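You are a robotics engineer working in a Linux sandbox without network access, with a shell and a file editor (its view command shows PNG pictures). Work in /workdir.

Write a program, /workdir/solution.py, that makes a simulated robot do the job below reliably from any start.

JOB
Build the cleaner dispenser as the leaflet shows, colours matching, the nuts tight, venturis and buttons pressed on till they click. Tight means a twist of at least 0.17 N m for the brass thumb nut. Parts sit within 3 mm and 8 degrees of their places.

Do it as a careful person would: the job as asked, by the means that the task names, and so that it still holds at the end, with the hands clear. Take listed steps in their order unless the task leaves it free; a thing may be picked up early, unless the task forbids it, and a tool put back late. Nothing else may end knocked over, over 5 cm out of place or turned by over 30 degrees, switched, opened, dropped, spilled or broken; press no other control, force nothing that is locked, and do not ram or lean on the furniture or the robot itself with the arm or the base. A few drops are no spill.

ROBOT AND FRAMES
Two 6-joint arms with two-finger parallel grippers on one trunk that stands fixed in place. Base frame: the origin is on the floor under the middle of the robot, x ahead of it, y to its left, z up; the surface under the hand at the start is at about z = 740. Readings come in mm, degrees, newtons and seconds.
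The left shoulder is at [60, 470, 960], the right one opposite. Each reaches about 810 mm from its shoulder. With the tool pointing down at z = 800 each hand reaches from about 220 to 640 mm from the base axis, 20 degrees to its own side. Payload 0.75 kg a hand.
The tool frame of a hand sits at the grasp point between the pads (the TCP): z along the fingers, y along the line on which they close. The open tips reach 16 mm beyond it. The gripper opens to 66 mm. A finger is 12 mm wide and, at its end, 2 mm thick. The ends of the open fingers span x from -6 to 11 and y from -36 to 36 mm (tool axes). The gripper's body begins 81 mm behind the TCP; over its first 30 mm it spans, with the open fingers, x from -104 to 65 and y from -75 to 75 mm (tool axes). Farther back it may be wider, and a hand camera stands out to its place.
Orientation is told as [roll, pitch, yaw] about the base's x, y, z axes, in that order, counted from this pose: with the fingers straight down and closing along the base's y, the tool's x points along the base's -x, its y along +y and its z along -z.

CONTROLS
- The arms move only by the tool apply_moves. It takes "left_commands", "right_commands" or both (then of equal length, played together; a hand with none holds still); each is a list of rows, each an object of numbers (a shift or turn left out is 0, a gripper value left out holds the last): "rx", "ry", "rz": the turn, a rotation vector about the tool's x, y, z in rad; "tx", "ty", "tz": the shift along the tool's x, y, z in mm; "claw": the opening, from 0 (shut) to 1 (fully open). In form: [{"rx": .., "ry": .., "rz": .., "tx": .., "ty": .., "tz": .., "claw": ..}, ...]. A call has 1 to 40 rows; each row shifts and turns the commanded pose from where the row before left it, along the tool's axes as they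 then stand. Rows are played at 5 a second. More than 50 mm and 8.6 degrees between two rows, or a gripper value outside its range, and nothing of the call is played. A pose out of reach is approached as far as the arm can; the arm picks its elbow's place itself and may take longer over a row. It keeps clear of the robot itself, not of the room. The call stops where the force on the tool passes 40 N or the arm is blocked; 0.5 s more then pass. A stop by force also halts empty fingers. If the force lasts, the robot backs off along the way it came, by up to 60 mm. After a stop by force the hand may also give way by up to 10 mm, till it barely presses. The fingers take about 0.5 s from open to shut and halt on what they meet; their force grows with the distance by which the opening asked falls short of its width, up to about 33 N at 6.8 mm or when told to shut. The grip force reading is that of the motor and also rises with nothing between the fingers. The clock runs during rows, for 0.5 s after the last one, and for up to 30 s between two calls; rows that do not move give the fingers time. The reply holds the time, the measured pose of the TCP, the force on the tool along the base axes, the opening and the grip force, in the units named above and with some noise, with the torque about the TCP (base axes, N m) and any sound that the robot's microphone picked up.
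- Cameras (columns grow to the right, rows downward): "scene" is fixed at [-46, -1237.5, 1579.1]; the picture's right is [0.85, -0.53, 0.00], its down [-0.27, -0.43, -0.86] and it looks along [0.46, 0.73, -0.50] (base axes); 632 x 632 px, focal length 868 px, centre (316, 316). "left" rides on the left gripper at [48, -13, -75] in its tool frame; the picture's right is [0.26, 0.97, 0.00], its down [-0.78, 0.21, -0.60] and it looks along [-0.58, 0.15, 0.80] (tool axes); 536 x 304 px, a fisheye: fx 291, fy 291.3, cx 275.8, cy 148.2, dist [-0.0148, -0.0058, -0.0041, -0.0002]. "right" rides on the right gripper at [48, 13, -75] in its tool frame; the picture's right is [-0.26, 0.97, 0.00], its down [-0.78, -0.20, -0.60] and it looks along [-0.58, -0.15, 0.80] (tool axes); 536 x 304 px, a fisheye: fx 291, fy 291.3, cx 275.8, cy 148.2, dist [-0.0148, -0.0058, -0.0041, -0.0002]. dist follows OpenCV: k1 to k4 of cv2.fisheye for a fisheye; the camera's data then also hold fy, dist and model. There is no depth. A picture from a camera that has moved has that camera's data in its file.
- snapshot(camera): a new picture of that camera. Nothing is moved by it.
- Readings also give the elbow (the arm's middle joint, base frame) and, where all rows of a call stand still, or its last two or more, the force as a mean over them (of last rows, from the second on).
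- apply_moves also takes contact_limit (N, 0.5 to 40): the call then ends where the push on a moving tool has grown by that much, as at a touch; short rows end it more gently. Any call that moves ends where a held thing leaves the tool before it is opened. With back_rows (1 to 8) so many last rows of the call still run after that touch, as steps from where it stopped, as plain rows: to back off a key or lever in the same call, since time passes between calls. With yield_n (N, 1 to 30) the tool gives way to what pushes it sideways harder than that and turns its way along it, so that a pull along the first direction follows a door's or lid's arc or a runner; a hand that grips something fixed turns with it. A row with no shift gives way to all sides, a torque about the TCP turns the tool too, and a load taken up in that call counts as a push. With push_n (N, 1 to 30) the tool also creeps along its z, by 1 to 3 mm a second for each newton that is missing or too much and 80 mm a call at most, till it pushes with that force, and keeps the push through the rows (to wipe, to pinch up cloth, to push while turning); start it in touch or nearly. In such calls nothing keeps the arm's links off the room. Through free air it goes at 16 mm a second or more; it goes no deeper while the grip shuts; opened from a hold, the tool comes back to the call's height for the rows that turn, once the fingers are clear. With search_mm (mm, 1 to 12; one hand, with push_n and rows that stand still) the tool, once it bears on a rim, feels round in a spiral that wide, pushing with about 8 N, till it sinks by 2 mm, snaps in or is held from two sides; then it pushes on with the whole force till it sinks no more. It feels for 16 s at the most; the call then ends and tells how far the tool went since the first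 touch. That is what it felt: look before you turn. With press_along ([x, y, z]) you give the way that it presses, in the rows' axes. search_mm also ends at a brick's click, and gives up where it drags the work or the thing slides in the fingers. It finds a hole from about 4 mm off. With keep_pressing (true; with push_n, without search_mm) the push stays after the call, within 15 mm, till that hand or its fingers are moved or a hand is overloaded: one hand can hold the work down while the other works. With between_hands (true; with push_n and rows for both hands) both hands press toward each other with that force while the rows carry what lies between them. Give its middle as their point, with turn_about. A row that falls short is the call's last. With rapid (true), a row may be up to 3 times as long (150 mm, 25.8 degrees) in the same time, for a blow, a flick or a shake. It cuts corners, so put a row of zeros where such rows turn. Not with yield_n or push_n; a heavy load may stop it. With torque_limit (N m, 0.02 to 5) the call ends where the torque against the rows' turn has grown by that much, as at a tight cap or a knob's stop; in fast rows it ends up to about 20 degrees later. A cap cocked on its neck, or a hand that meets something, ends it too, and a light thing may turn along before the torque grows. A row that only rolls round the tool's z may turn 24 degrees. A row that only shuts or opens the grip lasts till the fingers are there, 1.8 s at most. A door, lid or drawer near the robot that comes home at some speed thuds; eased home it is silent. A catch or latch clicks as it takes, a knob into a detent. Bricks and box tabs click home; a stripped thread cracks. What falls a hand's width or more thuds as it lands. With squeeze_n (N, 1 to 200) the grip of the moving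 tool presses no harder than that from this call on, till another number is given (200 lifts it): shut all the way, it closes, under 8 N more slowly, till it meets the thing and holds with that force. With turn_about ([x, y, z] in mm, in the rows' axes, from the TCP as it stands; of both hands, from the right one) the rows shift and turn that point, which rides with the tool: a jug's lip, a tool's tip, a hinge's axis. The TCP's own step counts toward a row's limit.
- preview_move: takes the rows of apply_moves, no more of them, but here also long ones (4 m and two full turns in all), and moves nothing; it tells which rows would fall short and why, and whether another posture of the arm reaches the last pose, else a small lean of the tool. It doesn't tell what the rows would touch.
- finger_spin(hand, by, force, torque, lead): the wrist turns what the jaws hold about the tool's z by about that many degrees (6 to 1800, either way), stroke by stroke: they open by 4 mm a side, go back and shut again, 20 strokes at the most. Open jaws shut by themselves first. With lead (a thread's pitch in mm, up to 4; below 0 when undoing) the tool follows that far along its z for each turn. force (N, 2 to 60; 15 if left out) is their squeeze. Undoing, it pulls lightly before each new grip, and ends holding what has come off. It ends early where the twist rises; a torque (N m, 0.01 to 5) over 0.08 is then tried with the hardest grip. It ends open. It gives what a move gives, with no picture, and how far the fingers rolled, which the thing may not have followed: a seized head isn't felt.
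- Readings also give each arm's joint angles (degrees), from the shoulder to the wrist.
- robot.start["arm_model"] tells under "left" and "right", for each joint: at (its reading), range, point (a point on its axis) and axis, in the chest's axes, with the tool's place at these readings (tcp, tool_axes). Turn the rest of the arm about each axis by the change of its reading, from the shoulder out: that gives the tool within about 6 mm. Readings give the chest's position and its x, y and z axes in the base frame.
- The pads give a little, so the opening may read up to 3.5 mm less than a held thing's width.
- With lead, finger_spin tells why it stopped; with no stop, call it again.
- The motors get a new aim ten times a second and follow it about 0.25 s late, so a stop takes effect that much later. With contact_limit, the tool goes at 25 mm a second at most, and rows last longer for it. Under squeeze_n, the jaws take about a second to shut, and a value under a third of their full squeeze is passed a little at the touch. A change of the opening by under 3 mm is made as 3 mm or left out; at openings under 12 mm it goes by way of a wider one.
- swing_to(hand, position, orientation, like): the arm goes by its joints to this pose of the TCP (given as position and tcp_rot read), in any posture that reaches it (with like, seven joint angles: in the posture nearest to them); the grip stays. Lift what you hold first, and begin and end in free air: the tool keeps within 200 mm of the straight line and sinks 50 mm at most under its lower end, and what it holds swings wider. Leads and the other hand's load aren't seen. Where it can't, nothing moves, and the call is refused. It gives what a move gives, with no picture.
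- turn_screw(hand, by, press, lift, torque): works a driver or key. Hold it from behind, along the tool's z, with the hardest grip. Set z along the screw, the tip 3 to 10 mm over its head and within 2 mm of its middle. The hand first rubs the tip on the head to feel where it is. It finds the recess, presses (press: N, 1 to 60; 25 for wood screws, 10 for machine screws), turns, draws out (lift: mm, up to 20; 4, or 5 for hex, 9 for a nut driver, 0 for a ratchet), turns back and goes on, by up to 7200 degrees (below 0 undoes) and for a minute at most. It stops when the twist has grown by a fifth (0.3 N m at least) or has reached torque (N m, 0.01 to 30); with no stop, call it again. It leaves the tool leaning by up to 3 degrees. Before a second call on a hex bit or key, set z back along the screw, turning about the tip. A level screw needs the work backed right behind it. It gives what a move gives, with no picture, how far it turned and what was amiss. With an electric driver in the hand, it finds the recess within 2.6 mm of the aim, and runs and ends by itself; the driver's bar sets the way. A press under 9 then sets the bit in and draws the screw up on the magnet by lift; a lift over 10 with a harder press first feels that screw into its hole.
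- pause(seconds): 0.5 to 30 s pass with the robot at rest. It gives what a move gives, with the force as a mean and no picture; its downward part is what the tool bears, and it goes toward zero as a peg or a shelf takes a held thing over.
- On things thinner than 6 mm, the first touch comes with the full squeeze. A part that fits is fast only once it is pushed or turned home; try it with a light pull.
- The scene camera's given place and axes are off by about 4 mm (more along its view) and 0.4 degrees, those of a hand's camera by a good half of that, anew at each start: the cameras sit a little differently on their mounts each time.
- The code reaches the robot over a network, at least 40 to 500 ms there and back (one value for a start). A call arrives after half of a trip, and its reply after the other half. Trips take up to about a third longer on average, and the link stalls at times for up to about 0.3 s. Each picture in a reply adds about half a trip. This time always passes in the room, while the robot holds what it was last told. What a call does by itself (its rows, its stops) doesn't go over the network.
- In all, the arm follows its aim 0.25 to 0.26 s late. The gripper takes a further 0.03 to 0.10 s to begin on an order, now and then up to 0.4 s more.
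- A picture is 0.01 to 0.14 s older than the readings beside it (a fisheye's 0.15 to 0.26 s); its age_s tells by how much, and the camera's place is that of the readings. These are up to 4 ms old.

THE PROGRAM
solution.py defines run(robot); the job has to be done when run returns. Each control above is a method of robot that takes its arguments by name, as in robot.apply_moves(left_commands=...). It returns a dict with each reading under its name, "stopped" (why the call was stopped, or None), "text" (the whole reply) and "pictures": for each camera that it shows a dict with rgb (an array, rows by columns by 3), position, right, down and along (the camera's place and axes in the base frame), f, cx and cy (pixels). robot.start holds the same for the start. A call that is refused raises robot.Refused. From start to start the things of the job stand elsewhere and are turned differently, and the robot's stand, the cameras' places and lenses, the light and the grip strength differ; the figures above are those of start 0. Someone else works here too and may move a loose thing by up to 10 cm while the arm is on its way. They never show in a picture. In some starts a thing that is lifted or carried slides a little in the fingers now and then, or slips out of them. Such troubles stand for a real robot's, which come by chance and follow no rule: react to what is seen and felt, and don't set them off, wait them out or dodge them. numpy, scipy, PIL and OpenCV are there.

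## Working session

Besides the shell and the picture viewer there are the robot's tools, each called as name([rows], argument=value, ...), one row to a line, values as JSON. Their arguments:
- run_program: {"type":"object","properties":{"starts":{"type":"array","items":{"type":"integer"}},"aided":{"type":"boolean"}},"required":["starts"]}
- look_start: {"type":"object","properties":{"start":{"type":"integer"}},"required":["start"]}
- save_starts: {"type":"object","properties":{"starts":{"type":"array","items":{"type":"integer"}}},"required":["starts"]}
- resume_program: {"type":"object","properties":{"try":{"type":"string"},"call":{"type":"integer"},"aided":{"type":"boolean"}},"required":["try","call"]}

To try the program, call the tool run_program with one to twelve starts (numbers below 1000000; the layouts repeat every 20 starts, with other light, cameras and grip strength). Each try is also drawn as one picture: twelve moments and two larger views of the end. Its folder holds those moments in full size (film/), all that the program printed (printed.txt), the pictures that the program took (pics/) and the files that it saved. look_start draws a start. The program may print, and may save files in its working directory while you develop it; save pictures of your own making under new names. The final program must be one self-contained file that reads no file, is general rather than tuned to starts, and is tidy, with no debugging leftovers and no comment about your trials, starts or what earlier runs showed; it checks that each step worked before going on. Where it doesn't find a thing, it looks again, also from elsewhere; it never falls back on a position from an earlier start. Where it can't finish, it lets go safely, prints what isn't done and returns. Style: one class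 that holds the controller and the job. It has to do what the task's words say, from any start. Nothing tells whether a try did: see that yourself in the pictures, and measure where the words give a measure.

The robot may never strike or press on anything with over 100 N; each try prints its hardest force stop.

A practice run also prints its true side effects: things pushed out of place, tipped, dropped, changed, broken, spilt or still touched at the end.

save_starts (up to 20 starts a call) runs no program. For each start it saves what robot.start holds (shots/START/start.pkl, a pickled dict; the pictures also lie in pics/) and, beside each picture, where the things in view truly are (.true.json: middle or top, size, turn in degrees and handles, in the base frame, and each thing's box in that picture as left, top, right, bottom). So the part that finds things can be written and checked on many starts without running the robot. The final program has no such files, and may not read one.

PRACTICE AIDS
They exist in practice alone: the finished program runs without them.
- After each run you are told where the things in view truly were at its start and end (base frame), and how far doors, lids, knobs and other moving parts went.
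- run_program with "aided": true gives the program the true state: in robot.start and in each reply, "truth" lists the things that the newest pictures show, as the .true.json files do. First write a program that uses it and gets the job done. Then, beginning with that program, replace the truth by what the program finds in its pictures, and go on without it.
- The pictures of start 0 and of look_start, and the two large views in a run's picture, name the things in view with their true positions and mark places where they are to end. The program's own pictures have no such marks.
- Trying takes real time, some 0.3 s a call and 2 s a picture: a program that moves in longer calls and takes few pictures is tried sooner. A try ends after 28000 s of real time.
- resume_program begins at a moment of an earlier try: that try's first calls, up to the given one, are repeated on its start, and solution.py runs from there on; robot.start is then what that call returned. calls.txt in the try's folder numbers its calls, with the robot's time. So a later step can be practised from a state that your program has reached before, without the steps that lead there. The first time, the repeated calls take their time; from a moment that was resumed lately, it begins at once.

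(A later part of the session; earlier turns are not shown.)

```bash
cd /workdir; sed -n 850,1270p solution.py
```

```text
    return -((FINGER_CONTOUR[1:3] - PAD) @ axes[2]).min()


def upright_grasps(kind):
    for (at, low, width, azimuths, flat, fits), tilt in product(GRIPS[kind], range(0, 61, 4)):
        for azimuth in azimuths:
            axes = leaning(azimuth, tilt)
            point = np.r_[at, low + overhang(axes)]
            yield SimpleNamespace(frame=pose(axes, point - axes @ PAD), point=point, width=width, flat=flat, tilt=tilt,
                                  fits=fits, cost=3 * (not fits))


def tumbled_grasps(thing, frame):
    """Grasps across a tumbled part and, if it lies on its side, grasps by its ends."""
    height, width = CROSS_GRIPS[thing.kind]
    along, on_side = heading(frame[:3, 2]), abs(frame[2, 2]) < 0.7
    grips = [(height, width, False, along + np.arange(0, 360, 180 if on_side else 30))]
    if on_side:
        grips.append((thing.solid.middle[2], thing.solid.high[2] - thing.solid.low[2], True, (along + 90, along + 270)))
    for height, width, flat, azimuths in grips:
        for azimuth, lean in product(azimuths, range(-44, 53, 4)):
            axes, point = leaning(azimuth, lean), carry(frame, height * UP)
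            point[2] = max(point[2], TABLE + 2 + overhang(axes))
            tool = inverse(frame) @ pose(axes, point - axes @ PAD)
            tilt = 90 if flat else round(heading(-tool[2, [2, 0]]))
            yield SimpleNamespace(frame=tool, point=height * UP, width=width, flat=flat, tilt=tilt,
                                  fits=False, cost=5 * flat)


def grasps_of(thing, frame):
    """Every pose of the tool on a part, in the part's frame, that is worth trying."""
    return upright_grasps(thing.kind) if is_upright(frame) else tumbled_grasps(thing, frame)


def room_for(width):
    return min(width + 13, FULL_OPENING)


def hand_gap(points, opening):
    """How near points in the tool's frame come to the hand."""
    x, y, depth = points[:, 0], np.abs(points[:, 1]) - opening / 2, 17.3 - points[:, 2]
    finger = np.max([-depth, -y, 0.92 * (y - 2.5 - 0.43 * depth), y - 27, 0.94 * (-x - 1.5 - 0.357 * depth),
                     x - 8.8 - 0.2 * depth - 8 * (depth > 55), np.abs(x) - 30], 0)
    boxes = np.maximum(HAND_BOXES[:, :1] - points, points - HAND_BOXES[:, 1:]).max(2)
    return min(finger.min(), boxes.min())


def obstacle(solid, frame):
    """A solid's surface points, its middle and its size."""
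    return carry(frame, solid.skin), carry(frame, solid.middle), solid.extent


def box_gap(points, solid):
    """How far points in a solid's frame lie outside the box around it."""
    return np.linalg.norm(np.maximum(np.maximum(solid.low - points, points - solid.high), 0), axis=-1).min()


def lowest_point(tool, opening):
    tips = [finger_points(FINGER_CONTOUR, side, opening) for side in (-1, 1)]
    return carry(tool, np.vstack(tips + [HAND_CORNERS]))[:, 2].min()


def strain(arm, tool):
    """How awkward a pose is for an arm; infinite if it is out of reach."""
    twisted = abs(wrap(heading(tool[:3, 1]) - 90 - bearing(arm, wrist_of(tool))))
    tilt = angle_between(tool[:3, 2], -UP)
    if not within_reach(arm, tool) or twisted > 130 or tilt > 62:
        return np.inf
    return (tilt / 15) ** 2 + (twisted / 50) ** 2 + max(0.0, stretch(arm, tool) - REACH + 14) / 10


def hover_over(tool):
    return shift(0, 0, 16) @ tool @ shift(0, 0, -26)


def alike(thing, frame):
    """The poses in which a thing looks as it does in this one."""
    turns = ANY_WAY if thing.kind in ROUND_KINDS else (0, 180) if thing.kind == "cover" else (0,)
    return [frame @ pose(about_z(degrees), [0, 0, 0]) for degrees in turns]


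def levelled(frame, height=TABLE):
    return standing(*frame[:2, 3], heading(frame[:3, 0]), height)


def resting(solid, axes, point, over):
    """The pose of a solid, turned like this, that touches the table with one of its points over a spot."""
    return pose(axes, np.r_[over[:2] - (axes @ point)[:2], TABLE - (solid.skin @ axes[2]).min()])


def partway(start, goal, share):
    """The pose of a thing that slides over the table, after a share of its way."""
    yaw = heading(start[:3, 0])
    return standing(*start[:2, 3] + share * (goal - start)[:2, 3], yaw + share * wrap(heading(goal[:3, 0]) - yaw))


def slide_between(start, goal):
    """How far a thing has to slide, its turn counted in."""
    return distance_between(goal, start, [1, 1, 0, 0, 0, 70])


def swept(points, start, goal):
    """Where the points of a thing pass as it slides to a goal."""
    return np.vstack([carry(partway(start, goal, share), points) for share in np.linspace(0, 1, 16)])


def for_fitting(most_tilt):
    return lambda arm, grasp: grasp.fits and grasp.tilt <= most_tilt


def on_own_post(arm, grasp):
    """Whether the hand stays over its own half of the chassis."""
    return (arm.side * carry(grasp.frame, HAND_CORNERS)[:, 0] < -25).all()


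def on_valve(arm, grasp):
    return grasp.width > POST_WIDTH


class Assembler:
    """Drives both arms, keeps track of the parts and builds the dispenser."""

    def __init__(self, robot):
        self.robot = robot
        self.arms = [make_arm(robot.start, hand, 24 * k) for k, hand in enumerate(("left", "right"))]
        self.left, self.right = self.arms
        self.things = make_things(2 * len(ARM_DOUBT))
        self.chassis, self.rack, self.cover = self.things[:3]
        self.doubt = np.diag(np.r_[ARM_DOUBT, ARM_DOUBT, np.zeros(6 * len(self.things))] ** 2)
        self.heard = ""
        self.upset = False
        self.take_readings(robot.start)

    # ------------------------------------------------------------ moving

    def call(self, control, **arguments):
        try:
            reply = getattr(self.robot, control)(**arguments)
        except self.robot.Refused as refusal:
            raise RuntimeError(f"{control} was refused: {refusal}") from refusal
        self.heard += reply["text"]
        self.take_readings(reply)
        return reply

    def take_readings(self, reply):
        for arm in self.arms:
            if arm.hand + "_position" in reply:
                near = np.radians(reply[arm.hand + "_joint angles"])[JOINTS]
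                self.note_angles(arm, solve_angles(arm, read_pose(reply, arm.hand), near))
                arm.opening, arm.torque = reply[arm.hand + "_gripper_width"], reply[arm.hand + "_torque"]

    def note_angles(self, arm, angles):
        """What was learnt about the arm's play holds less, the farther the arm has gone since."""
        kept = np.exp(-max(0.0, np.linalg.norm((angles - arm.angles) * [1, 0.6, 0.4, 0.5, 0.5, 0.4]) - 0.002) / 0.5)
        play = np.arange(len(self.doubt))[arm.slot:][PLAY]
        self.doubt[play] *= kept
        self.doubt[:, play] *= kept
        self.doubt[play, play] += (1 - kept ** 2) * ARM_DOUBT[PLAY] ** 2
        arm.play, arm.angles = twist_pose(kept * pose_twist(arm.play)), angles

    def tool(self, arm):
        """Where the tool truly is."""
        return arm.stand @ links(arm, arm.angles + arm.offsets)[0] @ arm.play

    def angles_for(self, arm, tool, near):
        goal = drawn_in(arm, inverse(arm.stand) @ tool @ inverse(arm.play))
        return solve_angles(arm, goal, near + arm.offsets) - arm.offsets

    def swing(self, arm, aim, wait=True):
        """Gives the joints an aim outright, which is more exact than rows are."""
        frame = links(arm, aim)[0]
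        angles = Rotation.from_matrix(frame[:3, :3] @ FINGERS_DOWN).as_euler("xyz", degrees=True)
        try:
            stopped = self.call("swing_to", hand=arm.hand, position=frame[:3, 3].tolist(), orientation=angles.tolist(),
                                like=np.insert(np.degrees(aim), 2, 0).tolist())["stopped"]
        except RuntimeError:
            return self.play_aims(arm, [aim], rest=3)
        if wait:
            self.call("pause", seconds=0.5)
        arm.aim = arm.angles if stopped else aim
        return stopped

    def play_aims(self, arm, aims, rest=1, opening=None, **options):
        """Plays joint aims as rows. Tells why the call stopped, or None."""
        rows = rows_for(arm, aims, rest)
        if opening is not None:
            rows[0]["claw"] = float(np.clip(opening / FULL_OPENING, 0, 1))
        for first in range(0, len(rows), 40):
            reply = self.call("apply_moves", **{arm.hand + "_commands": rows[first:first + 40]}, **options)
            if reply["stopped"] or "out of reach" in reply["text"]:
                arm.aim = arm.angles
                return reply["stopped"] or "out of reach"
        arm.aim = aims[-1] if aims else arm.aim
        return None

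    def play_together(self, parts):
        """Plays joint aims for several arms at once."""
        rows = {arm.hand + "_commands": rows_for(arm, aims, 8) for arm, aims in parts}
        count = min(map(len, rows.values()))
        reply = self.call("apply_moves", **{name: own[:count] for name, own in rows.items()})
        stopped = reply["stopped"] or "out of reach" in reply["text"]
        for arm, aims in parts:
            arm.aim = arm.angles if stopped else aims[-1]
        return stopped

    def glide(self, arm, *waypoints, step=30.0, force=(0, 0, 0), **options):
        """Takes the tool through true poses, leading each joint by its sag, its friction and the force to exert."""
        corners, angles, aims = (self.tool(arm),) + waypoints, arm.angles, []
        paths = [between(start, end, step, 7.0) for start, end in zip(corners, corners[1:])]
        paths[-1][-1:] = between(([corners[-2]] + paths[-1])[-2], corners[-1], step / 3, 2.5)
        for path in paths:
            steps = [angles]
            for tool in path:
                steps.append(self.angles_for(arm, tool, steps[-1]))
            for k, angles in enumerate(steps):
                sense = sense_of(steps[min(k + 2, len(path))] - steps[max(0, min(k - 1, len(path) - 3))])
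                aims.append(aim_for(arm, angles, sense, force) if k else aim_for(arm, angles, 0.7 * sense))
        return self.play_aims(arm, aims, **options)

    def settle(self, arm, goal, learning=0.0):
        """Goes a short way to a true pose; in free air, the lag of the joints is learnt from what is missed."""
        before, angles = arm.angles, self.angles_for(arm, goal, arm.angles)
        stopped = self.swing(arm, aim_for(arm, angles, sense_of(angles - before)))
        if not stopped and np.abs(angles - arm.angles).max() < np.radians(4.5):
            slid = np.sign(arm.angles - before) * (np.abs(arm.angles - before) > LEAST_STEP)
            lead = arm.aim - aim_for(arm, arm.angles, slid)
            unexplained = learning * (lead - np.clip(lead, -arm.friction, arm.friction) * (slid == 0))
            arm.lag = arm.lag + 0.9 * unexplained
            arm.friction = np.clip(arm.friction + 0.1 * unexplained * slid, 0.6 * FRICTION, 1.6 * FRICTION)
        return stopped

    def miss(self, arm, goal, at):
        return carry(goal, at) - carry(self.tool(arm), at)

    def lead_in(self, arm, goal, at):
        """The pose from which every joint slides to the goal."""
        angles = self.angles_for(arm, raised(arm, goal, 10, at), upright_angles(arm, goal))
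        return arm.stand @ links(arm, angles + RUN_UP + arm.offsets)[0] @ arm.play

    def align(self, arm, goal, at, within):
        """Comes down to a pose again and again, till a point of the tool is where it should be."""
        for attempt in range(6):
            start = self.lead_in(arm, goal, at)
            if np.linalg.norm(self.miss(arm, start, at)) > 16:
                insist(self.glide(arm, start))
            else:
                angles = self.angles_for(arm, start, arm.angles)
                insist(self.swing(arm, aim_for(arm, angles, sense_of(angles - arm.angles)), wait=False))
            insist(self.settle(arm, goal, learning=0.5))
            miss = np.linalg.norm(self.miss(arm, goal, at) * [1, 1, 0.5])
            if miss <= within * (1 + 0.15 * attempt):
                return
        require(miss < within + 3, "the hand's place is blocked or out of reach")

    def relax(self, arm):
        """Takes all push off the tool."""
        self.swing(arm, aim_for(arm, arm.angles, 0))

    def set_fingers(self, arm, opening, **options):
        return self.play_aims(arm, [], rest=4, opening=opening, **options)

    # ------------------------------------------------------------ keeping track

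    def known(self):
        return [thing for thing in self.things if thing.frame is not None]

    def place_of(self, thing):
        """The pose of a thing, or of the tool of an arm, in the base frame."""
        if thing is None:
            return np.eye(4)
        return self.tool(thing) if is_among(thing, self.arms) else self.place_of(thing.holder) @ thing.frame

    def slopes_of(self, thing):
        """How a thing or a tool moves in the base frame with each of the unknowns."""
        slopes = np.zeros((6, len(self.doubt)))
        if thing is None:
            return slopes
        own = slopes[:, thing.slot:]
        if is_among(thing, self.arms):
            _, axes, points = links(thing, thing.angles + thing.offsets)
            own[:, OFFSETS] = np.vstack([np.cross(points, axes).T, axes.T])
            own[:, STAND], own[:, PLAY] = adjoint(shift(*thing.shoulder)), adjoint(self.tool(thing))
            return slopes
        own[:, :6] = adjoint(self.place_of(thing.holder) @ shift(*thing.frame[:3, 3]))
        return slopes + self.slopes_of(thing.holder)

    def camera(self, arm):
        return self.tool(arm) @ arm.mount

    def put_down(self, thing, holder, frame, spread, about=None):
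        """Notes where a thing is on its holder, and how unsure that is (mm and degrees, about a point)."""
        thing.holder, thing.frame = holder, frame
        own = slice(thing.slot, thing.slot + 6)
        lever = adjoint(shift(*(np.zeros(3) if about is None else about - frame[:3, 3])))
        self.doubt[own] = self.doubt[:, own] = 0
        self.doubt[own, own] = lever @ variances(spread) @ lever.T

    def lose(self, thing):
        if thing.frame is not None:
            thing.last, thing.holder, thing.frame = self.place_of(thing)[:3, 3], None, None

    def loosen(self, thing, spread):
        own = slice(thing.slot, thing.slot + 6)
        self.doubt[own, own] += variances(spread)

    def correct(self, change):
        for arm in self.arms:
            own = change[arm.slot:]
            arm.offsets = arm.offsets + own[OFFSETS]
            arm.stand = shift(*arm.shoulder) @ twist_pose(own[STAND]) @ shift(*-arm.shoulder) @ arm.stand
            arm.mount, arm.play = arm.mount @ twist_pose(own[MOUNT]), arm.play @ twist_pose(own[PLAY])
        for thing in self.known():
            own = change[thing.slot:]
            thing.frame = pose(turn(own[3:6]) @ thing.frame[:3, :3], thing.frame[:3, 3] + own[:3])

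    def absorb(self, slopes, prior, result, keep_doubt=False):
        """Takes a fitted outline into the estimate of the arms and the things."""
        shared = self.doubt @ slopes.T
        self.correct(shared @ np.linalg.solve(prior, result.twist))
        if not keep_doubt:
            weight = np.linalg.solve(np.eye(6) + result.information @ prior, result.information)
            self.doubt -= shared @ weight @ shared.T
            self.doubt = (self.doubt + self.doubt.T) / 2

    # ------------------------------------------------------------ looking

    def look(self, arm):
        """A picture of the hand's camera, its fingers masked and its colours balanced on the table's."""
        view = make_view(self.call("snapshot", camera=arm.hand)["pictures"][arm.hand])
        view.arm, view.hidden = arm, finger_mask(view, inverse(arm.mount), arm.opening)
        view.balance = self.balance_of(view)
        view.paints = paints_in(view)
        return view

    def balance_of(self, view):
        """How the table's tone in a picture differs from its own. What has not the usual hue is not taken for table."""
        pixels = np.mgrid[8:view.size[0] - 8:12, 8:view.size[1] - 8:12].reshape(2, -1).T.astype(float)
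        ground = self.on_level(view, pixels, TABLE)
        bare = is_shown(view, pixels) & (render(view, self.bodies(view), pixels, UP)[1] < 0) & on_table(ground)
        tones = tone(colours_at(view.rgb, pixels))[bare] - tone(np.array(COLOURS["table"]))
        if len(tones) > 40:
            view.arm.casts.append(np.median(tones, 0))
        usual = np.median(view.arm.casts, 0)
        tones = tones[np.linalg.norm((tones - usual)[:, 1:], axis=1) < 0.08]
        return np.median(tones, 0) if len(tones) > 40 else usual

    def on_level(self, view, pixels, height):
        """Where the sight lines of pixels meet a level plane."""
        camera = self.camera(view.arm)
        lines = sight_lines(view, pixels) @ camera[:3, :3].T
        return camera[:3, 3] + lines * (camera[2, 3] - height) / np.maximum(-lines[..., 2:], 1e-3)

    def bodies(self, view):
        from_base = inverse(self.camera(view.arm))
        return [(thing.solid, from_base @ self.place_of(thing)) for thing in self.known()]

    def sight_slopes(self, view, thing):
        """How a thing moves before the camera with each of the unknowns."""
        slopes = adjoint(inverse(self.camera(view.arm))) @ (self.slopes_of(thing) - self.slopes_of(view.arm))
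        slopes[:, view.arm.slot:][:, MOUNT] -= np.eye(6)
        return slopes

    def match(self, view, thing):
        """Fits a thing's outline in a picture, near where it is thought to be."""
        number = [other is thing for other in self.known()].index(True)
        bodies, slopes = self.bodies(view), self.sight_slopes(view, thing)
        lever = adjoint(bodies[number][1] @ shift(*thing.solid.middle))
        prior = slopes @ self.doubt @ slopes.T + lever @ variances(PICTURE_NOISE) @ lever.T
        group = [number] + [k for k, other in enumerate(self.known()) if other.holder is thing and other.fitted]
        result = fit(view, bodies, group, self.camera(view.arm)[2, :3], prior)
        if result is None or result.surprise > 40:
            return None
        result.slopes, result.prior = slopes, prior
        result.moved = np.linalg.norm(np.linalg.solve(lever, result.twist) * [1, 1, 1, 200, 200, 200])
        return result

    def measure(self, view, thing, least=0.4, support=9):
        """Learns from a thing's outline in a picture. Gives the fit, or None if it was not seen."""
        if thing is self.cover:
            least += 0.13  # its long edges fit anywhere along it
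        for first in (True, False):
            result = self.match(view, thing)
            if result is None or result.quality < least or result.support < support:
                return None
            again = first and result.moved > 6
            self.absorb(result.slopes, result.prior, result, keep_doubt=again)
            if not again:
                return result

    def remeasure(self, view, thing, spread):
        """Measures a thing that may have shifted by about so much; it is taken to have only where that fits better."""
        stayed, doubt = self.match(view, thing), self.doubt.copy()
        self.loosen(thing, spread)
        shifted = self.match(view, thing)
        if shifted is None or shifted.quality < (1.15 * stayed.quality + 0.02 if stayed else 0.4):
            self.doubt = doubt
        return self.measure(view, thing)

    def measure_fingers(self, view):
        """Learns from the fingers' outline how the camera sits on the hand."""
        arm = view.arm
        slopes = np.zeros((6, len(self.doubt)))
        slopes[:, arm.slot:][:, MOUNT] = -np.eye(6)
        prior = slopes @ self.doubt @ slopes.T + variances([0.1] * 3 + [0.03] * 3)
        view.hidden = np.zeros_like(view.hidden)
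        result = fit_outline(view, lambda move: finger_edges(view, move @ inverse(arm.mount), arm.opening), prior)
        if result is not None and result.quality > 0.4:
            self.absorb(slopes, prior, result)
        view.hidden = finger_mask(view, inverse(arm.mount), arm.opening)

    # ------------------------------------------------------------ finding

    def spot_chassis(self, view):
        """Tries the chassis on each pair of its coloured labels or rings."""
        marks = {colour: [middle for _, middle in blobs_in(view.paints[colour] & ~view.hidden, 15)]
                 for _, colour, _ in CHANNELS}
        rows = (LABEL_ROW, PLATE_TOP), (VALVE_ROW, VALVE_TOP)
        from_base, guesses = inverse(self.camera(view.arm)), []
        for (start, first, _), (end, second, _) in combinations(CHANNELS, 2):
            for ends, (row, height) in product(product(marks[first], marks[second]), rows):
                a, b = self.on_level(view, np.array(ends), TABLE + height)
```

```bash
cd /workdir; sed -n 1270,1690p solution.py
```

```text
                a, b = self.on_level(view, np.array(ends), TABLE + height)
                if abs(np.linalg.norm(b - a) / (end - start) - 1) < 0.2 and on_table(a):
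                    frame = standing(*(a + b)[:2] / 2, heading(b - a)) @ shift(-(start + end) / 2, -row, 0)
                    mask = (silhouette(view, self.chassis.solid, from_base @ frame) > 0) & ~view.hidden
                    guesses.append(((mask & view.paints["steel"]).sum() / (mask.sum() + 1000), frame))
        before = self.chassis.frame, self.doubt.copy()
        for _, frame in sorted(guesses, key=lambda guess: -guess[0])[:3]:
            self.put_down(self.chassis, None, frame, [15, 15, 0.1, 0.05, 0.05, 5])
            if self.measure(view, self.chassis, 0.55, 80):
                return True
        self.chassis.frame, self.doubt = before
        return False

    def find_chassis(self, arm):
        """Finds the chassis afresh, looking first where it last was, or else straight ahead."""
        near = STRAIGHT_AHEAD if self.chassis.frame is None else carry(self.chassis.frame, [0, -20, 0])
        first_looks = [(near, angles) for angles in ((0, 0), (10, 30), (10, -30))]
        for point, angles in first_looks + list(self.survey_spots(arm)):
            view = self.look_at(arm, point, 320, *angles)
            self.measure_fingers(view)
            if self.spot_chassis(view):
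                return
        raise RuntimeError("the chassis is not to be seen")

    def covered(self, view, things, paint=None):
        from_base = inverse(self.camera(view.arm))
        return sum((silhouette(view, thing.solid, from_base @ self.place_of(thing), paint) for thing in things),
                   np.zeros(view.hidden.shape)) > 0

    def is_near(self, view, frame):
        return np.linalg.norm((frame - self.camera(view.arm))[:3, 3]) < 430

    def share_in_sight(self, view, thing, frame):
        return is_shown(view, project(view, carry(inverse(self.camera(view.arm)) @ frame, thing.solid.skin)), 0).mean()

    def lay_on_blob(self, view, thing, rest, blob, middle, unsure):
        """The pose in which a resting thing's silhouette best fills a patch of its colour, and how well (0 to 1)."""
        from_base = inverse(self.camera(view.arm))
        centre = carry(rest, thing.solid.middle)

        def lay(pixel, yaw):
            x, y, _ = self.on_level(view, pixel, TABLE + centre[2])
            frame = standing(x, y, yaw) @ shift(-centre[0], -centre[1], 0) @ rest
            return frame, silhouette(view, thing.solid, from_base @ frame)

        frame, mask = lay(middle, 45)
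        if not (0.3 < blob.sum() / (mask.sum() + 1) < 3 and on_table(frame[:3, 3]) and self.is_near(view, frame)):
            return None, 0.0
        evidence = np.where(blob, 1, np.where(unsure, 0, -1)).astype(np.float32)
        period = 180 if thing.kind in ("cover", "rack") else 360
        yaws = [0] if thing.kind in ROUND_KINDS and abs(rest[2, 2]) > 0.5 else np.arange(0, period, period / 24)
        for step in (period / 72, period / 216, 0):
            tries = [best_overlap(evidence, lay(middle, yaw)[1]) + (yaw,) for yaw in yaws]
            move, _, yaw = max(tries, key=lambda one: one[1])
            middle, yaws = middle + move, [yaw] if len(yaws) == 1 else yaw + step * np.arange(-1, 2)
        frame, mask = lay(middle, yaw)
        shown = (mask > 0) & (blob | ~unsure)
        whole = min(1.0, self.share_in_sight(view, thing, frame) / 0.8, shown.sum() / (0.6 * mask.sum() + 1))
        return frame, whole * (shown & blob).sum() / (shown | blob).sum()

    def spot_parts(self, view):
        """Looks for the missing things in the patches of their colours that nothing known accounts for."""
        brink = grown(np.pad(view.hidden[1:-1, 1:-1], 1, constant_values=True), 2)
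        state = "tumbled" if self.upset else "loose"
        for colour in dict.fromkeys(thing.colour for thing in self.things[1:] if thing.frame is None):
            paint, known = paint_of(colour), self.known()
            taken = view.hidden | grown(self.covered(view, known, paint), 3)
            unsure = taken | self.covered(view, known) | sum(view.paints[name] for name in [*HUES, colour]).astype(bool)
            rivals = {thing.kind: solid_of(thing.kind, thing.colour, state) for thing in self.things[1:]
                      if thing.colour == colour or paint_of(thing.colour) == paint != "plain"}
            for blob, middle in blobs_in(view.paints[colour] & ~taken, 40):
                guesses = []
                for kind, solid in rivals.items():
                    if kind in ROUND_KINDS and (blob & brink).any():
                        continue
                    like = SimpleNamespace(kind=kind, solid=solid)
                    for rest in [shift(0, 0, 3 * (kind == "tip"))] + self.upset * TUMBLED.get(kind, []):
                        frame, overlap = self.lay_on_blob(view, like, rest, blob, middle, unsure)
                        if overlap > 0.55:
                            guesses.append((overlap * self.outline_score(view, like, frame), frame, kind))
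                if guesses:
                    _, frame, kind = max(guesses, key=lambda guess: guess[0])
                    self.adopt(view, kind, paint, frame)

    def outline_score(self, view, thing, frame):
        """How well a thing in a pose fits the picture's edges, and how many of them it explains."""
        seen = inverse(self.camera(view.arm)) @ frame
        lever = adjoint(inverse(self.camera(view.arm)) @ shift(*carry(frame, thing.solid.middle)))
        prior = lever @ variances(table_spread(thing, frame)) @ lever.T
        result = fit(view, [(thing.solid, seen)] + self.bodies(view), [0], self.camera(view.arm)[2, :3], prior)
        return result.quality * result.support ** (0.75 * self.upset) if result else 0.0

    def adopt(self, view, kind, paint, frame):
        """Takes what was seen for a missing thing of its kind; the rack is known by the tips in it."""
        if kind == "rack":
            around = grown(silhouette(view, self.rack.solid, inverse(self.camera(view.arm)) @ frame), 4)
            if not any((view.paints[tip] & around).sum() > 20 for _, _, tip in CHANNELS):
                return
        for thing in self.things:
            if thing.frame is None and thing.kind == kind and paint_of(thing.colour) == paint:
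                thing.solid = solid_of(kind, thing.colour, "loose" if is_upright(frame) else "tumbled")
                self.put_down(thing, None, frame, table_spread(thing, frame), carry(frame, thing.solid.middle))
                if not self.measure(view, thing, 0.5):
                    thing.frame = None
                return

    def share_shown(self, view, thing):
        """The share of a thing's place in a picture that has its colour; not a number if too little is in sight."""
        others = [other for other in self.known() if not is_among(other, (thing, thing.holder, self.rack))]
        due = self.covered(view, [thing])
        free = due & ~view.hidden & ~self.covered(view, [] if thing.holder is view.arm else others)
        return view.paints[thing.colour][free].mean() if free.sum() > max(50, 0.4 * due.sum()) else np.nan

    def review(self, view, *measured, needed=False):
        """Forgets the loose things that are gone, measures the given ones and looks for those that are missing."""
        for thing in self.known():
            if thing.holder is None and thing is not self.chassis and self.is_near(view, thing.frame):
                if self.share_in_sight(view, thing, thing.frame) > 0.7 and self.share_shown(view, thing) < 0.2:
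                    self.lose(thing)
        for thing in measured:
            if thing.frame is not None and not self.measure(view, thing) and needed:
                self.lose(thing)
        self.spot_parts(view)

    def look_at(self, arm, point, distance, *angles):
        tool = viewpoint(arm, np.asarray(point, float), distance, *angles)
        self.travel(arm, tool, None if arm.held else FULL_OPENING)
        return self.look(arm)

    def survey_spots(self, arm):
        """Points of the table to look at, and how to turn the hand; later rounds look from elsewhere."""
        for angles in ((0, 0), (15, 35), (15, -35)):
            for x, y in TABLE_SIDES[arm.hand] + [(330, 0), (520, 0), (280, 250 * arm.side)] * any(angles):
                yield (x, y, TABLE), angles

    def calibrate(self, arm, views):
        """Learns from the chassis and the fingers how an arm and its camera truly stand."""
        self.take_turn(arm)
        for distance, tilt, swerve, spin in views:
            view = self.look_at(arm, carry(self.chassis.frame, 20 * UP), distance, tilt, swerve * arm.side, spin)
            self.measure_fingers(view)
            if not self.measure(view, self.chassis, 0.5, 60) and not self.spot_chassis(view):
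                self.find_chassis(arm)

    def survey(self, arm, wanted, at_least=0):
        """Looks over an arm's side of the table till the wanted things are found."""
        for number, (point, angles) in enumerate(self.survey_spots(arm)):
            if number >= at_least and all(thing.frame is not None for thing in wanted):
                return
            self.upset |= number > 10
            on_the_table = [thing for thing in self.known() if thing.holder is None]
            self.review(self.look_at(arm, point, 280, *angles), *on_the_table)

    # ------------------------------------------------------------ planning

    def obstacles(self, without=()):
        return [obstacle(thing.solid, self.place_of(thing)) for thing in self.known()
                if not is_among(thing.holder, self.arms) and not is_among(thing, without)]

    def gaps(self, tool, opening, obstacles, load=None):
        """How near the hand, with its load, comes to the table and to each obstacle."""
        gaps, from_base = [lowest_point(tool, opening) - TABLE], inverse(tool)
        for points, middle, extent in obstacles:
            if np.linalg.norm(middle - tool[:3, 3]) < extent + 170:
                points = carry(from_base, points)
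                gaps.append(hand_gap(points, opening))
                if load is not None:
                    gaps.append(box_gap(carry(inverse(load.frame), points), load.solid))
        return np.array(gaps)

    def pose_cost(self, arm, tool, width, obstacles):
        """How awkward and how tight a pose is for gripping or letting go."""
        cost = strain(arm, tool)
        if cost < np.inf:
            gaps = self.gaps(tool, room_for(width), obstacles)
            cost += np.inf if gaps.min() < 0.4 else (np.maximum(6 - gaps, 0) ** 2).sum() / 5
        return cost

    def best_release(self, arm, thing, frame, goal, width, obstacles):
        """The cost and the turn with which a thing, held like this, is best put in a place."""
        places = alike(thing, goal)
        options = [(self.pose_cost(arm, place @ inverse(frame), width, obstacles), place) for place in places]
        return min(options, key=lambda option: option[0])

    def turned_to_suit(self, arm, goal):
        """A place for the held thing, turned so that the hand reaches it as the thing sits, or as it was meant to."""
        for frame in (arm.held.frame, inverse(arm.grasp.frame)):
            cost, place = self.best_release(arm, arm.held, frame, goal, arm.grasp.width, self.obstacles())
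            if cost < np.inf:
                return place
        raise RuntimeError(f"the place of the {arm.held.kind} is out of reach")

    def choose_grasp(self, arm, thing, goal, suits=None, without=(), here=None):
        """The best grasp for taking a thing to a goal, or None."""
        here = self.place_of(thing) if here is None else here
        later = self.obstacles([thing, *without])
        now, releases, best = later + [obstacle(thing.solid, here)], {}, None
        for number, grasp in enumerate(grasps_of(thing, here)):
            if suits and not suits(arm, grasp):
                continue
            if strain(arm, here @ grasp.frame) + grasp.cost >= (best.cost if best else np.inf):
                continue
            key = (grasp.tilt, grasp.flat) if thing.kind in ROUND_KINDS else number
            if key not in releases:
                releases[key] = self.best_release(arm, thing, inverse(grasp.frame), goal, grasp.width, later)[0]
            grasp.cost += releases[key] + self.pose_cost(arm, here @ grasp.frame, grasp.width, now)
            if grasp.cost < (best.cost if best else np.inf):
                best = grasp
        return best

    def choose_roll(self, arm, thing, here):
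        """The best grasp for rolling a tumbled part upright where it lies, with the pose that it ends in; or None."""
        later = self.obstacles([thing])
        now, best = later + [obstacle(thing.solid, here)], None
        roll = np.radians(88 if thing.kind == "tip" else 80)
        for grasp in tumbled_grasps(thing, here):
            axes = turn(-roll * np.sign(grasp.tilt) * (here @ grasp.frame)[:3, 1]) @ here[:3, :3]
            grasp.end = resting(thing.solid, axes, grasp.point, carry(here, grasp.point))
            grasp.cost = self.pose_cost(arm, grasp.end @ grasp.frame, grasp.width, later)
            if grasp.cost < np.inf and grasp.end[2, 2] > here[2, 2] + 0.5:
                grasp.cost += self.pose_cost(arm, here @ grasp.frame, grasp.width, now)
                if grasp.cost < (best.cost if best else np.inf):
                    best = grasp
        return best

    def free_places(self, thing, rest, avoid=()):
        """Handy poses on the table for a thing that rests like this, clear of the others and of some points."""
        turns = [about_z(-90)] if is_upright(rest) else [about_z(yaw) @ rest[:3, :3] for yaw in range(0, 360, 30)]
        poses = [resting(thing.solid, axes, thing.solid.middle, np.zeros(2)) for axes in turns]
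        footprint = np.vstack([carry(frame, thing.solid.skin) for frame in poses])[::7 * len(poses), :2]
        points = np.vstack([points for points, _, _ in self.obstacles([thing])] + [np.reshape(avoid, (-1, 3))])
        spots = np.mgrid[290:640:15, -600:420:15].reshape(2, -1).T
        room = cKDTree(points[:, :2]).query(spots[:, None] + footprint, distance_upper_bound=60)[0].min(1)
        away = np.linalg.norm(spots - self.arm_for(thing).shoulder[:2], axis=1)
        cost = np.linalg.norm(spots - self.place_of(thing)[:2, 3], axis=1) / 6 - np.minimum(room, 45)
        cost[(room < 18) | (away < 380) | (away > REACH - 20)] = np.inf
        while cost.min() < np.inf:
            best = spots[cost.argmin()]
            cost[np.linalg.norm(spots - best, axis=1) < 40] = np.inf
            yield from (shift(*best, 0) @ frame for frame in poses)

    # ------------------------------------------------------------ handling

    def persist(self, step, *arguments):
        """Does a step, taking it up again after each setback; where an arm met its limits, farther from them."""
        margin = 0.0
        for tries_left in range(7, -1, -1):
            self.left.margin = self.right.margin = margin
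            try:
                return step(*arguments)
            except Exception as setback:
                print(f"setback: {setback}")
                margin += 5 * ("out of reach" in str(setback))
                self.recover()
                if not tries_left:
                    raise

    def recover(self):
        """Notes what has slipped from the fingers and lifts the hands off the work."""
        self.call("pause", seconds=0.5)
        for arm in self.arms:
            if arm.held and arm.opening < 3:
                self.lose(arm.held)
                arm.held, self.upset = None, True
            tool = self.tool(arm)
            if tool[2, 3] < TABLE + 110:
                self.glide(arm, shift(0, 0, 25) @ tool, step=15)

    def travel(self, arm, goal, opening=None):
        """Goes up, across and down to a pose, only as high as the things on the way ask for."""
        start, obstacles, load = self.tool(arm), self.obstacles(), arm.held
        width = max(arm.opening, opening or 0)
        angles = self.angles_for(arm, goal, upright_angles(arm, goal))
        corners = [start, goal]
        if abs(angles[5] - arm.angles[5]) > np.radians(120):
            corners.insert(1, links(arm, (angles + arm.angles) / 2 + arm.offsets)[0])
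        for level in range(25, 130, 20) if load else (115,):
            raised_corners = []
            for tool in corners:
                low = lowest_point(tool, width)
                if load:
                    low = min(low, carry(tool @ load.frame, load.solid.skin)[:, 2].min())
                raised_corners.append(shift(0, 0, max(0.0, TABLE + level - low)) @ tool)
            path = [tool for ends in zip(raised_corners, raised_corners[1:]) for tool in between(*ends, 15, 6)]
            if all(self.gaps(tool, width, obstacles, load).min() > 14 for tool in path):
                break
        waypoints = [tool for tool in raised_corners if not any(np.allclose(tool, end) for end in (start, goal))]
        insist(self.glide(arm, *waypoints, goal, rest=2, opening=opening))

    def approach(self, arm, goal, at, opening=None):
        """Travels to a pose in free air, and learns there how the joints lag."""
        self.travel(arm, self.lead_in(arm, goal, at), opening)
        insist(self.settle(arm, goal, learning=0.85))

    def park(self, arm):
        self.travel(arm, arm.parked, FULL_OPENING)

    def arm_for(self, thing):
        return self.left if thing.kind in LEFT_HAND_KINDS else self.right

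    def take_turn(self, arm):
        """Sends the other arm out of the way."""
        other = self.arms[arm is self.left]
        if np.linalg.norm(self.miss(other, other.parked, PAD)) > 40:
            self.park(other)

    def search(self, thing):
        """Looks for a missing thing around where it last was, and then all over the table."""
        arm = self.arm_for(thing) if thing.last is None else self.arms[bool(thing.last[1] < 0)]
        for distance, angles in ((200, (15, 0, 0)), (320, (10, 30, 0)), (320, (10, -30, 0))):
            if thing.frame is None and thing.last is not None:
                self.take_turn(arm)
                self.review(self.look_at(arm, np.r_[thing.last[:2], TABLE], distance, *angles))
        for looker in (arm, self.arms[arm is self.left]):
            if thing.frame is None:
                self.take_turn(looker)
                self.survey(looker, [thing])

    def seek(self, thing):
        """Finds a thing if it is missing. How one lies that may have tumbled is told from a second, close look."""
        if thing.frame is None:
            self.search(thing)
            if self.upset and thing.frame is not None:
                self.lose(thing)
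                self.search(thing)
        if thing.frame is None:
            for other in self.known():
                if other.holder is None and paint_of(other.colour) == paint_of(thing.colour) != "plain":
                    self.lose(other)
            raise RuntimeError(f"a {thing.kind} is not to be found")

    def pick(self, arm, thing, grasp):
        """Takes a thing after a last look at it."""
        expected = self.place_of(thing)
        self.approach(arm, hover_over(expected @ grasp.frame), PAD, room_for(grasp.width))
        self.loosen(thing, table_spread(thing, expected) * np.array([0.5, 0.5, 0, 0.5, 0.5, 0.4]))
        self.review(self.look(arm), thing, needed=True)
        require(thing.frame is not None and distance_between(expected, self.place_of(thing), [1] * 3 + [50] * 3) < 12,
                f"the {thing.kind} is not where it was")
        self.align(arm, self.place_of(thing) @ grasp.frame, PAD, 1.5)
        frame = inverse(self.tool(arm)) @ self.place_of(thing)
        self.set_fingers(arm, 0)
        if not -4.5 < arm.opening - grasp.width < 2:
            self.set_fingers(arm, room_for(grasp.width))
            self.lose(thing)
            raise RuntimeError(f"the fingers did not close on the {thing.kind}")
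        point = carry(frame, grasp.point)
        across = frame[:3, :3] @ grasp.frame[:3, 1] if grasp.flat else unit([0, 1, 0] - frame[1, 2] * frame[:3, 2])
        axes = turn(np.cross(across, [0, 1, 0])) @ frame[:3, :3]
        arm.held, arm.grasp = thing, grasp
        spin = 2.5 if thing.kind not in ROUND_KINDS and not grasp.flat else 0.4
        centred = pose(axes, point * [1, 0, 1] - axes @ grasp.point)
        self.put_down(thing, arm, centred, [0.8, 0.25, 0.8, spin, 2, spin], point)

    def let_go(self, arm, holder, frame, spread):
        """Opens the fingers, notes where the thing should now be and lifts the hand off it."""
        thing, arm.held = arm.held, None
        self.put_down(thing, holder, frame, spread, carry(frame, thing.solid.middle))
        self.set_fingers(arm, room_for(arm.grasp.width))
        self.lift_off(arm)

    def lift_off(self, arm):
        tool = self.tool(arm)
        self.glide(arm, shift(0, 0, 12) @ tool, hover_over(tool), step=15, rest=2)

    def inspect(self, arm):
        """Looks at how the held thing sits, which may have slid."""
        view = self.look(arm)
        seen = self.remeasure(view, arm.held, [3, 0.3, 3, 1, 8, 1 if arm.grasp.flat else 6])
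        return view, seen or self.remeasure(view, arm.held, [6, 0.5, 6, 3, 20, 10])

    def set_down(self, arm, place):
        """Puts the held thing on the table."""
        thing, place = arm.held, self.turned_to_suit(arm, place)
        self.approach(arm, shift(0, 0, 22) @ place @ inverse(thing.frame), PAD)
        self.inspect(arm)
        goal = place @ inverse(thing.frame)
        self.align(arm, raised(arm, goal, 4, PAD), PAD, 2.0)
        self.settle(arm, shift(0, 0, -0.5) @ goal)
        frame = levelled(self.place_of(thing))
        self.let_go(arm, None, frame, table_spread(thing, frame))
        if place[2, 2] > 0.9999:
            self.review(self.look(arm), thing)
        else:
            self.lose(thing)

    def lay_down(self, arm):
        """Frees a hand of what it holds."""
        thing, obstacles = arm.held, self.obstacles()
        self.take_turn(arm)
        for rest in (np.eye(4), self.place_of(thing)):
            for place in self.free_places(thing, rest):
                if self.best_release(arm, thing, thing.frame, place, arm.grasp.width, obstacles)[0] < np.inf:
                    return self.set_down(arm, place)
        raise RuntimeError(f"no place for the {thing.kind}")

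    def shift_part(self, arm, thing, grasp, place):
        self.take_turn(arm)
        self.pick(arm, thing, grasp)
        self.set_down(arm, place)

    def move_aside(self, thing, avoid=(), handy=lambda place: True):
        """Sets a thing, or a neighbour that hems it in, on a free place clear of some points; or rakes it nearer."""
        for mover in [thing] + self.in_the_way(carry(self.place_of(thing), thing.solid.skin), 25, thing):
            places = self.free_places(mover, mover.frame, avoid)
            places, usual = list(islice(filter(handy, places) if mover is thing else places, 15)), self.arm_for(mover)
            for arm, place in product((usual, self.arms[usual is self.left]), places):
                grasp = self.choose_grasp(arm, mover, place)
                if grasp:
                    return self.shift_part(arm, mover, grasp, place)
        arm = self.arms[bool(self.place_of(thing)[1, 3] < 0)]
        inward = (arm.shoulder - self.place_of(thing)[:3, 3]) * [1, 1, 0]
        if not is_upright(thing.frame) and np.linalg.norm(inward) > REACH - 20:
            return self.rake(arm, thing, 55 * unit(inward))
        self.lose(thing)
        raise RuntimeError(f"no way to move the {thing.kind}")

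    def make_handy(self, thing, goal, suits):
        """Brings a part that can't be taken to its goal as it lies one step nearer to that."""
        arm, here = self.arm_for(thing), self.place_of(thing)
        if is_upright(here):
```

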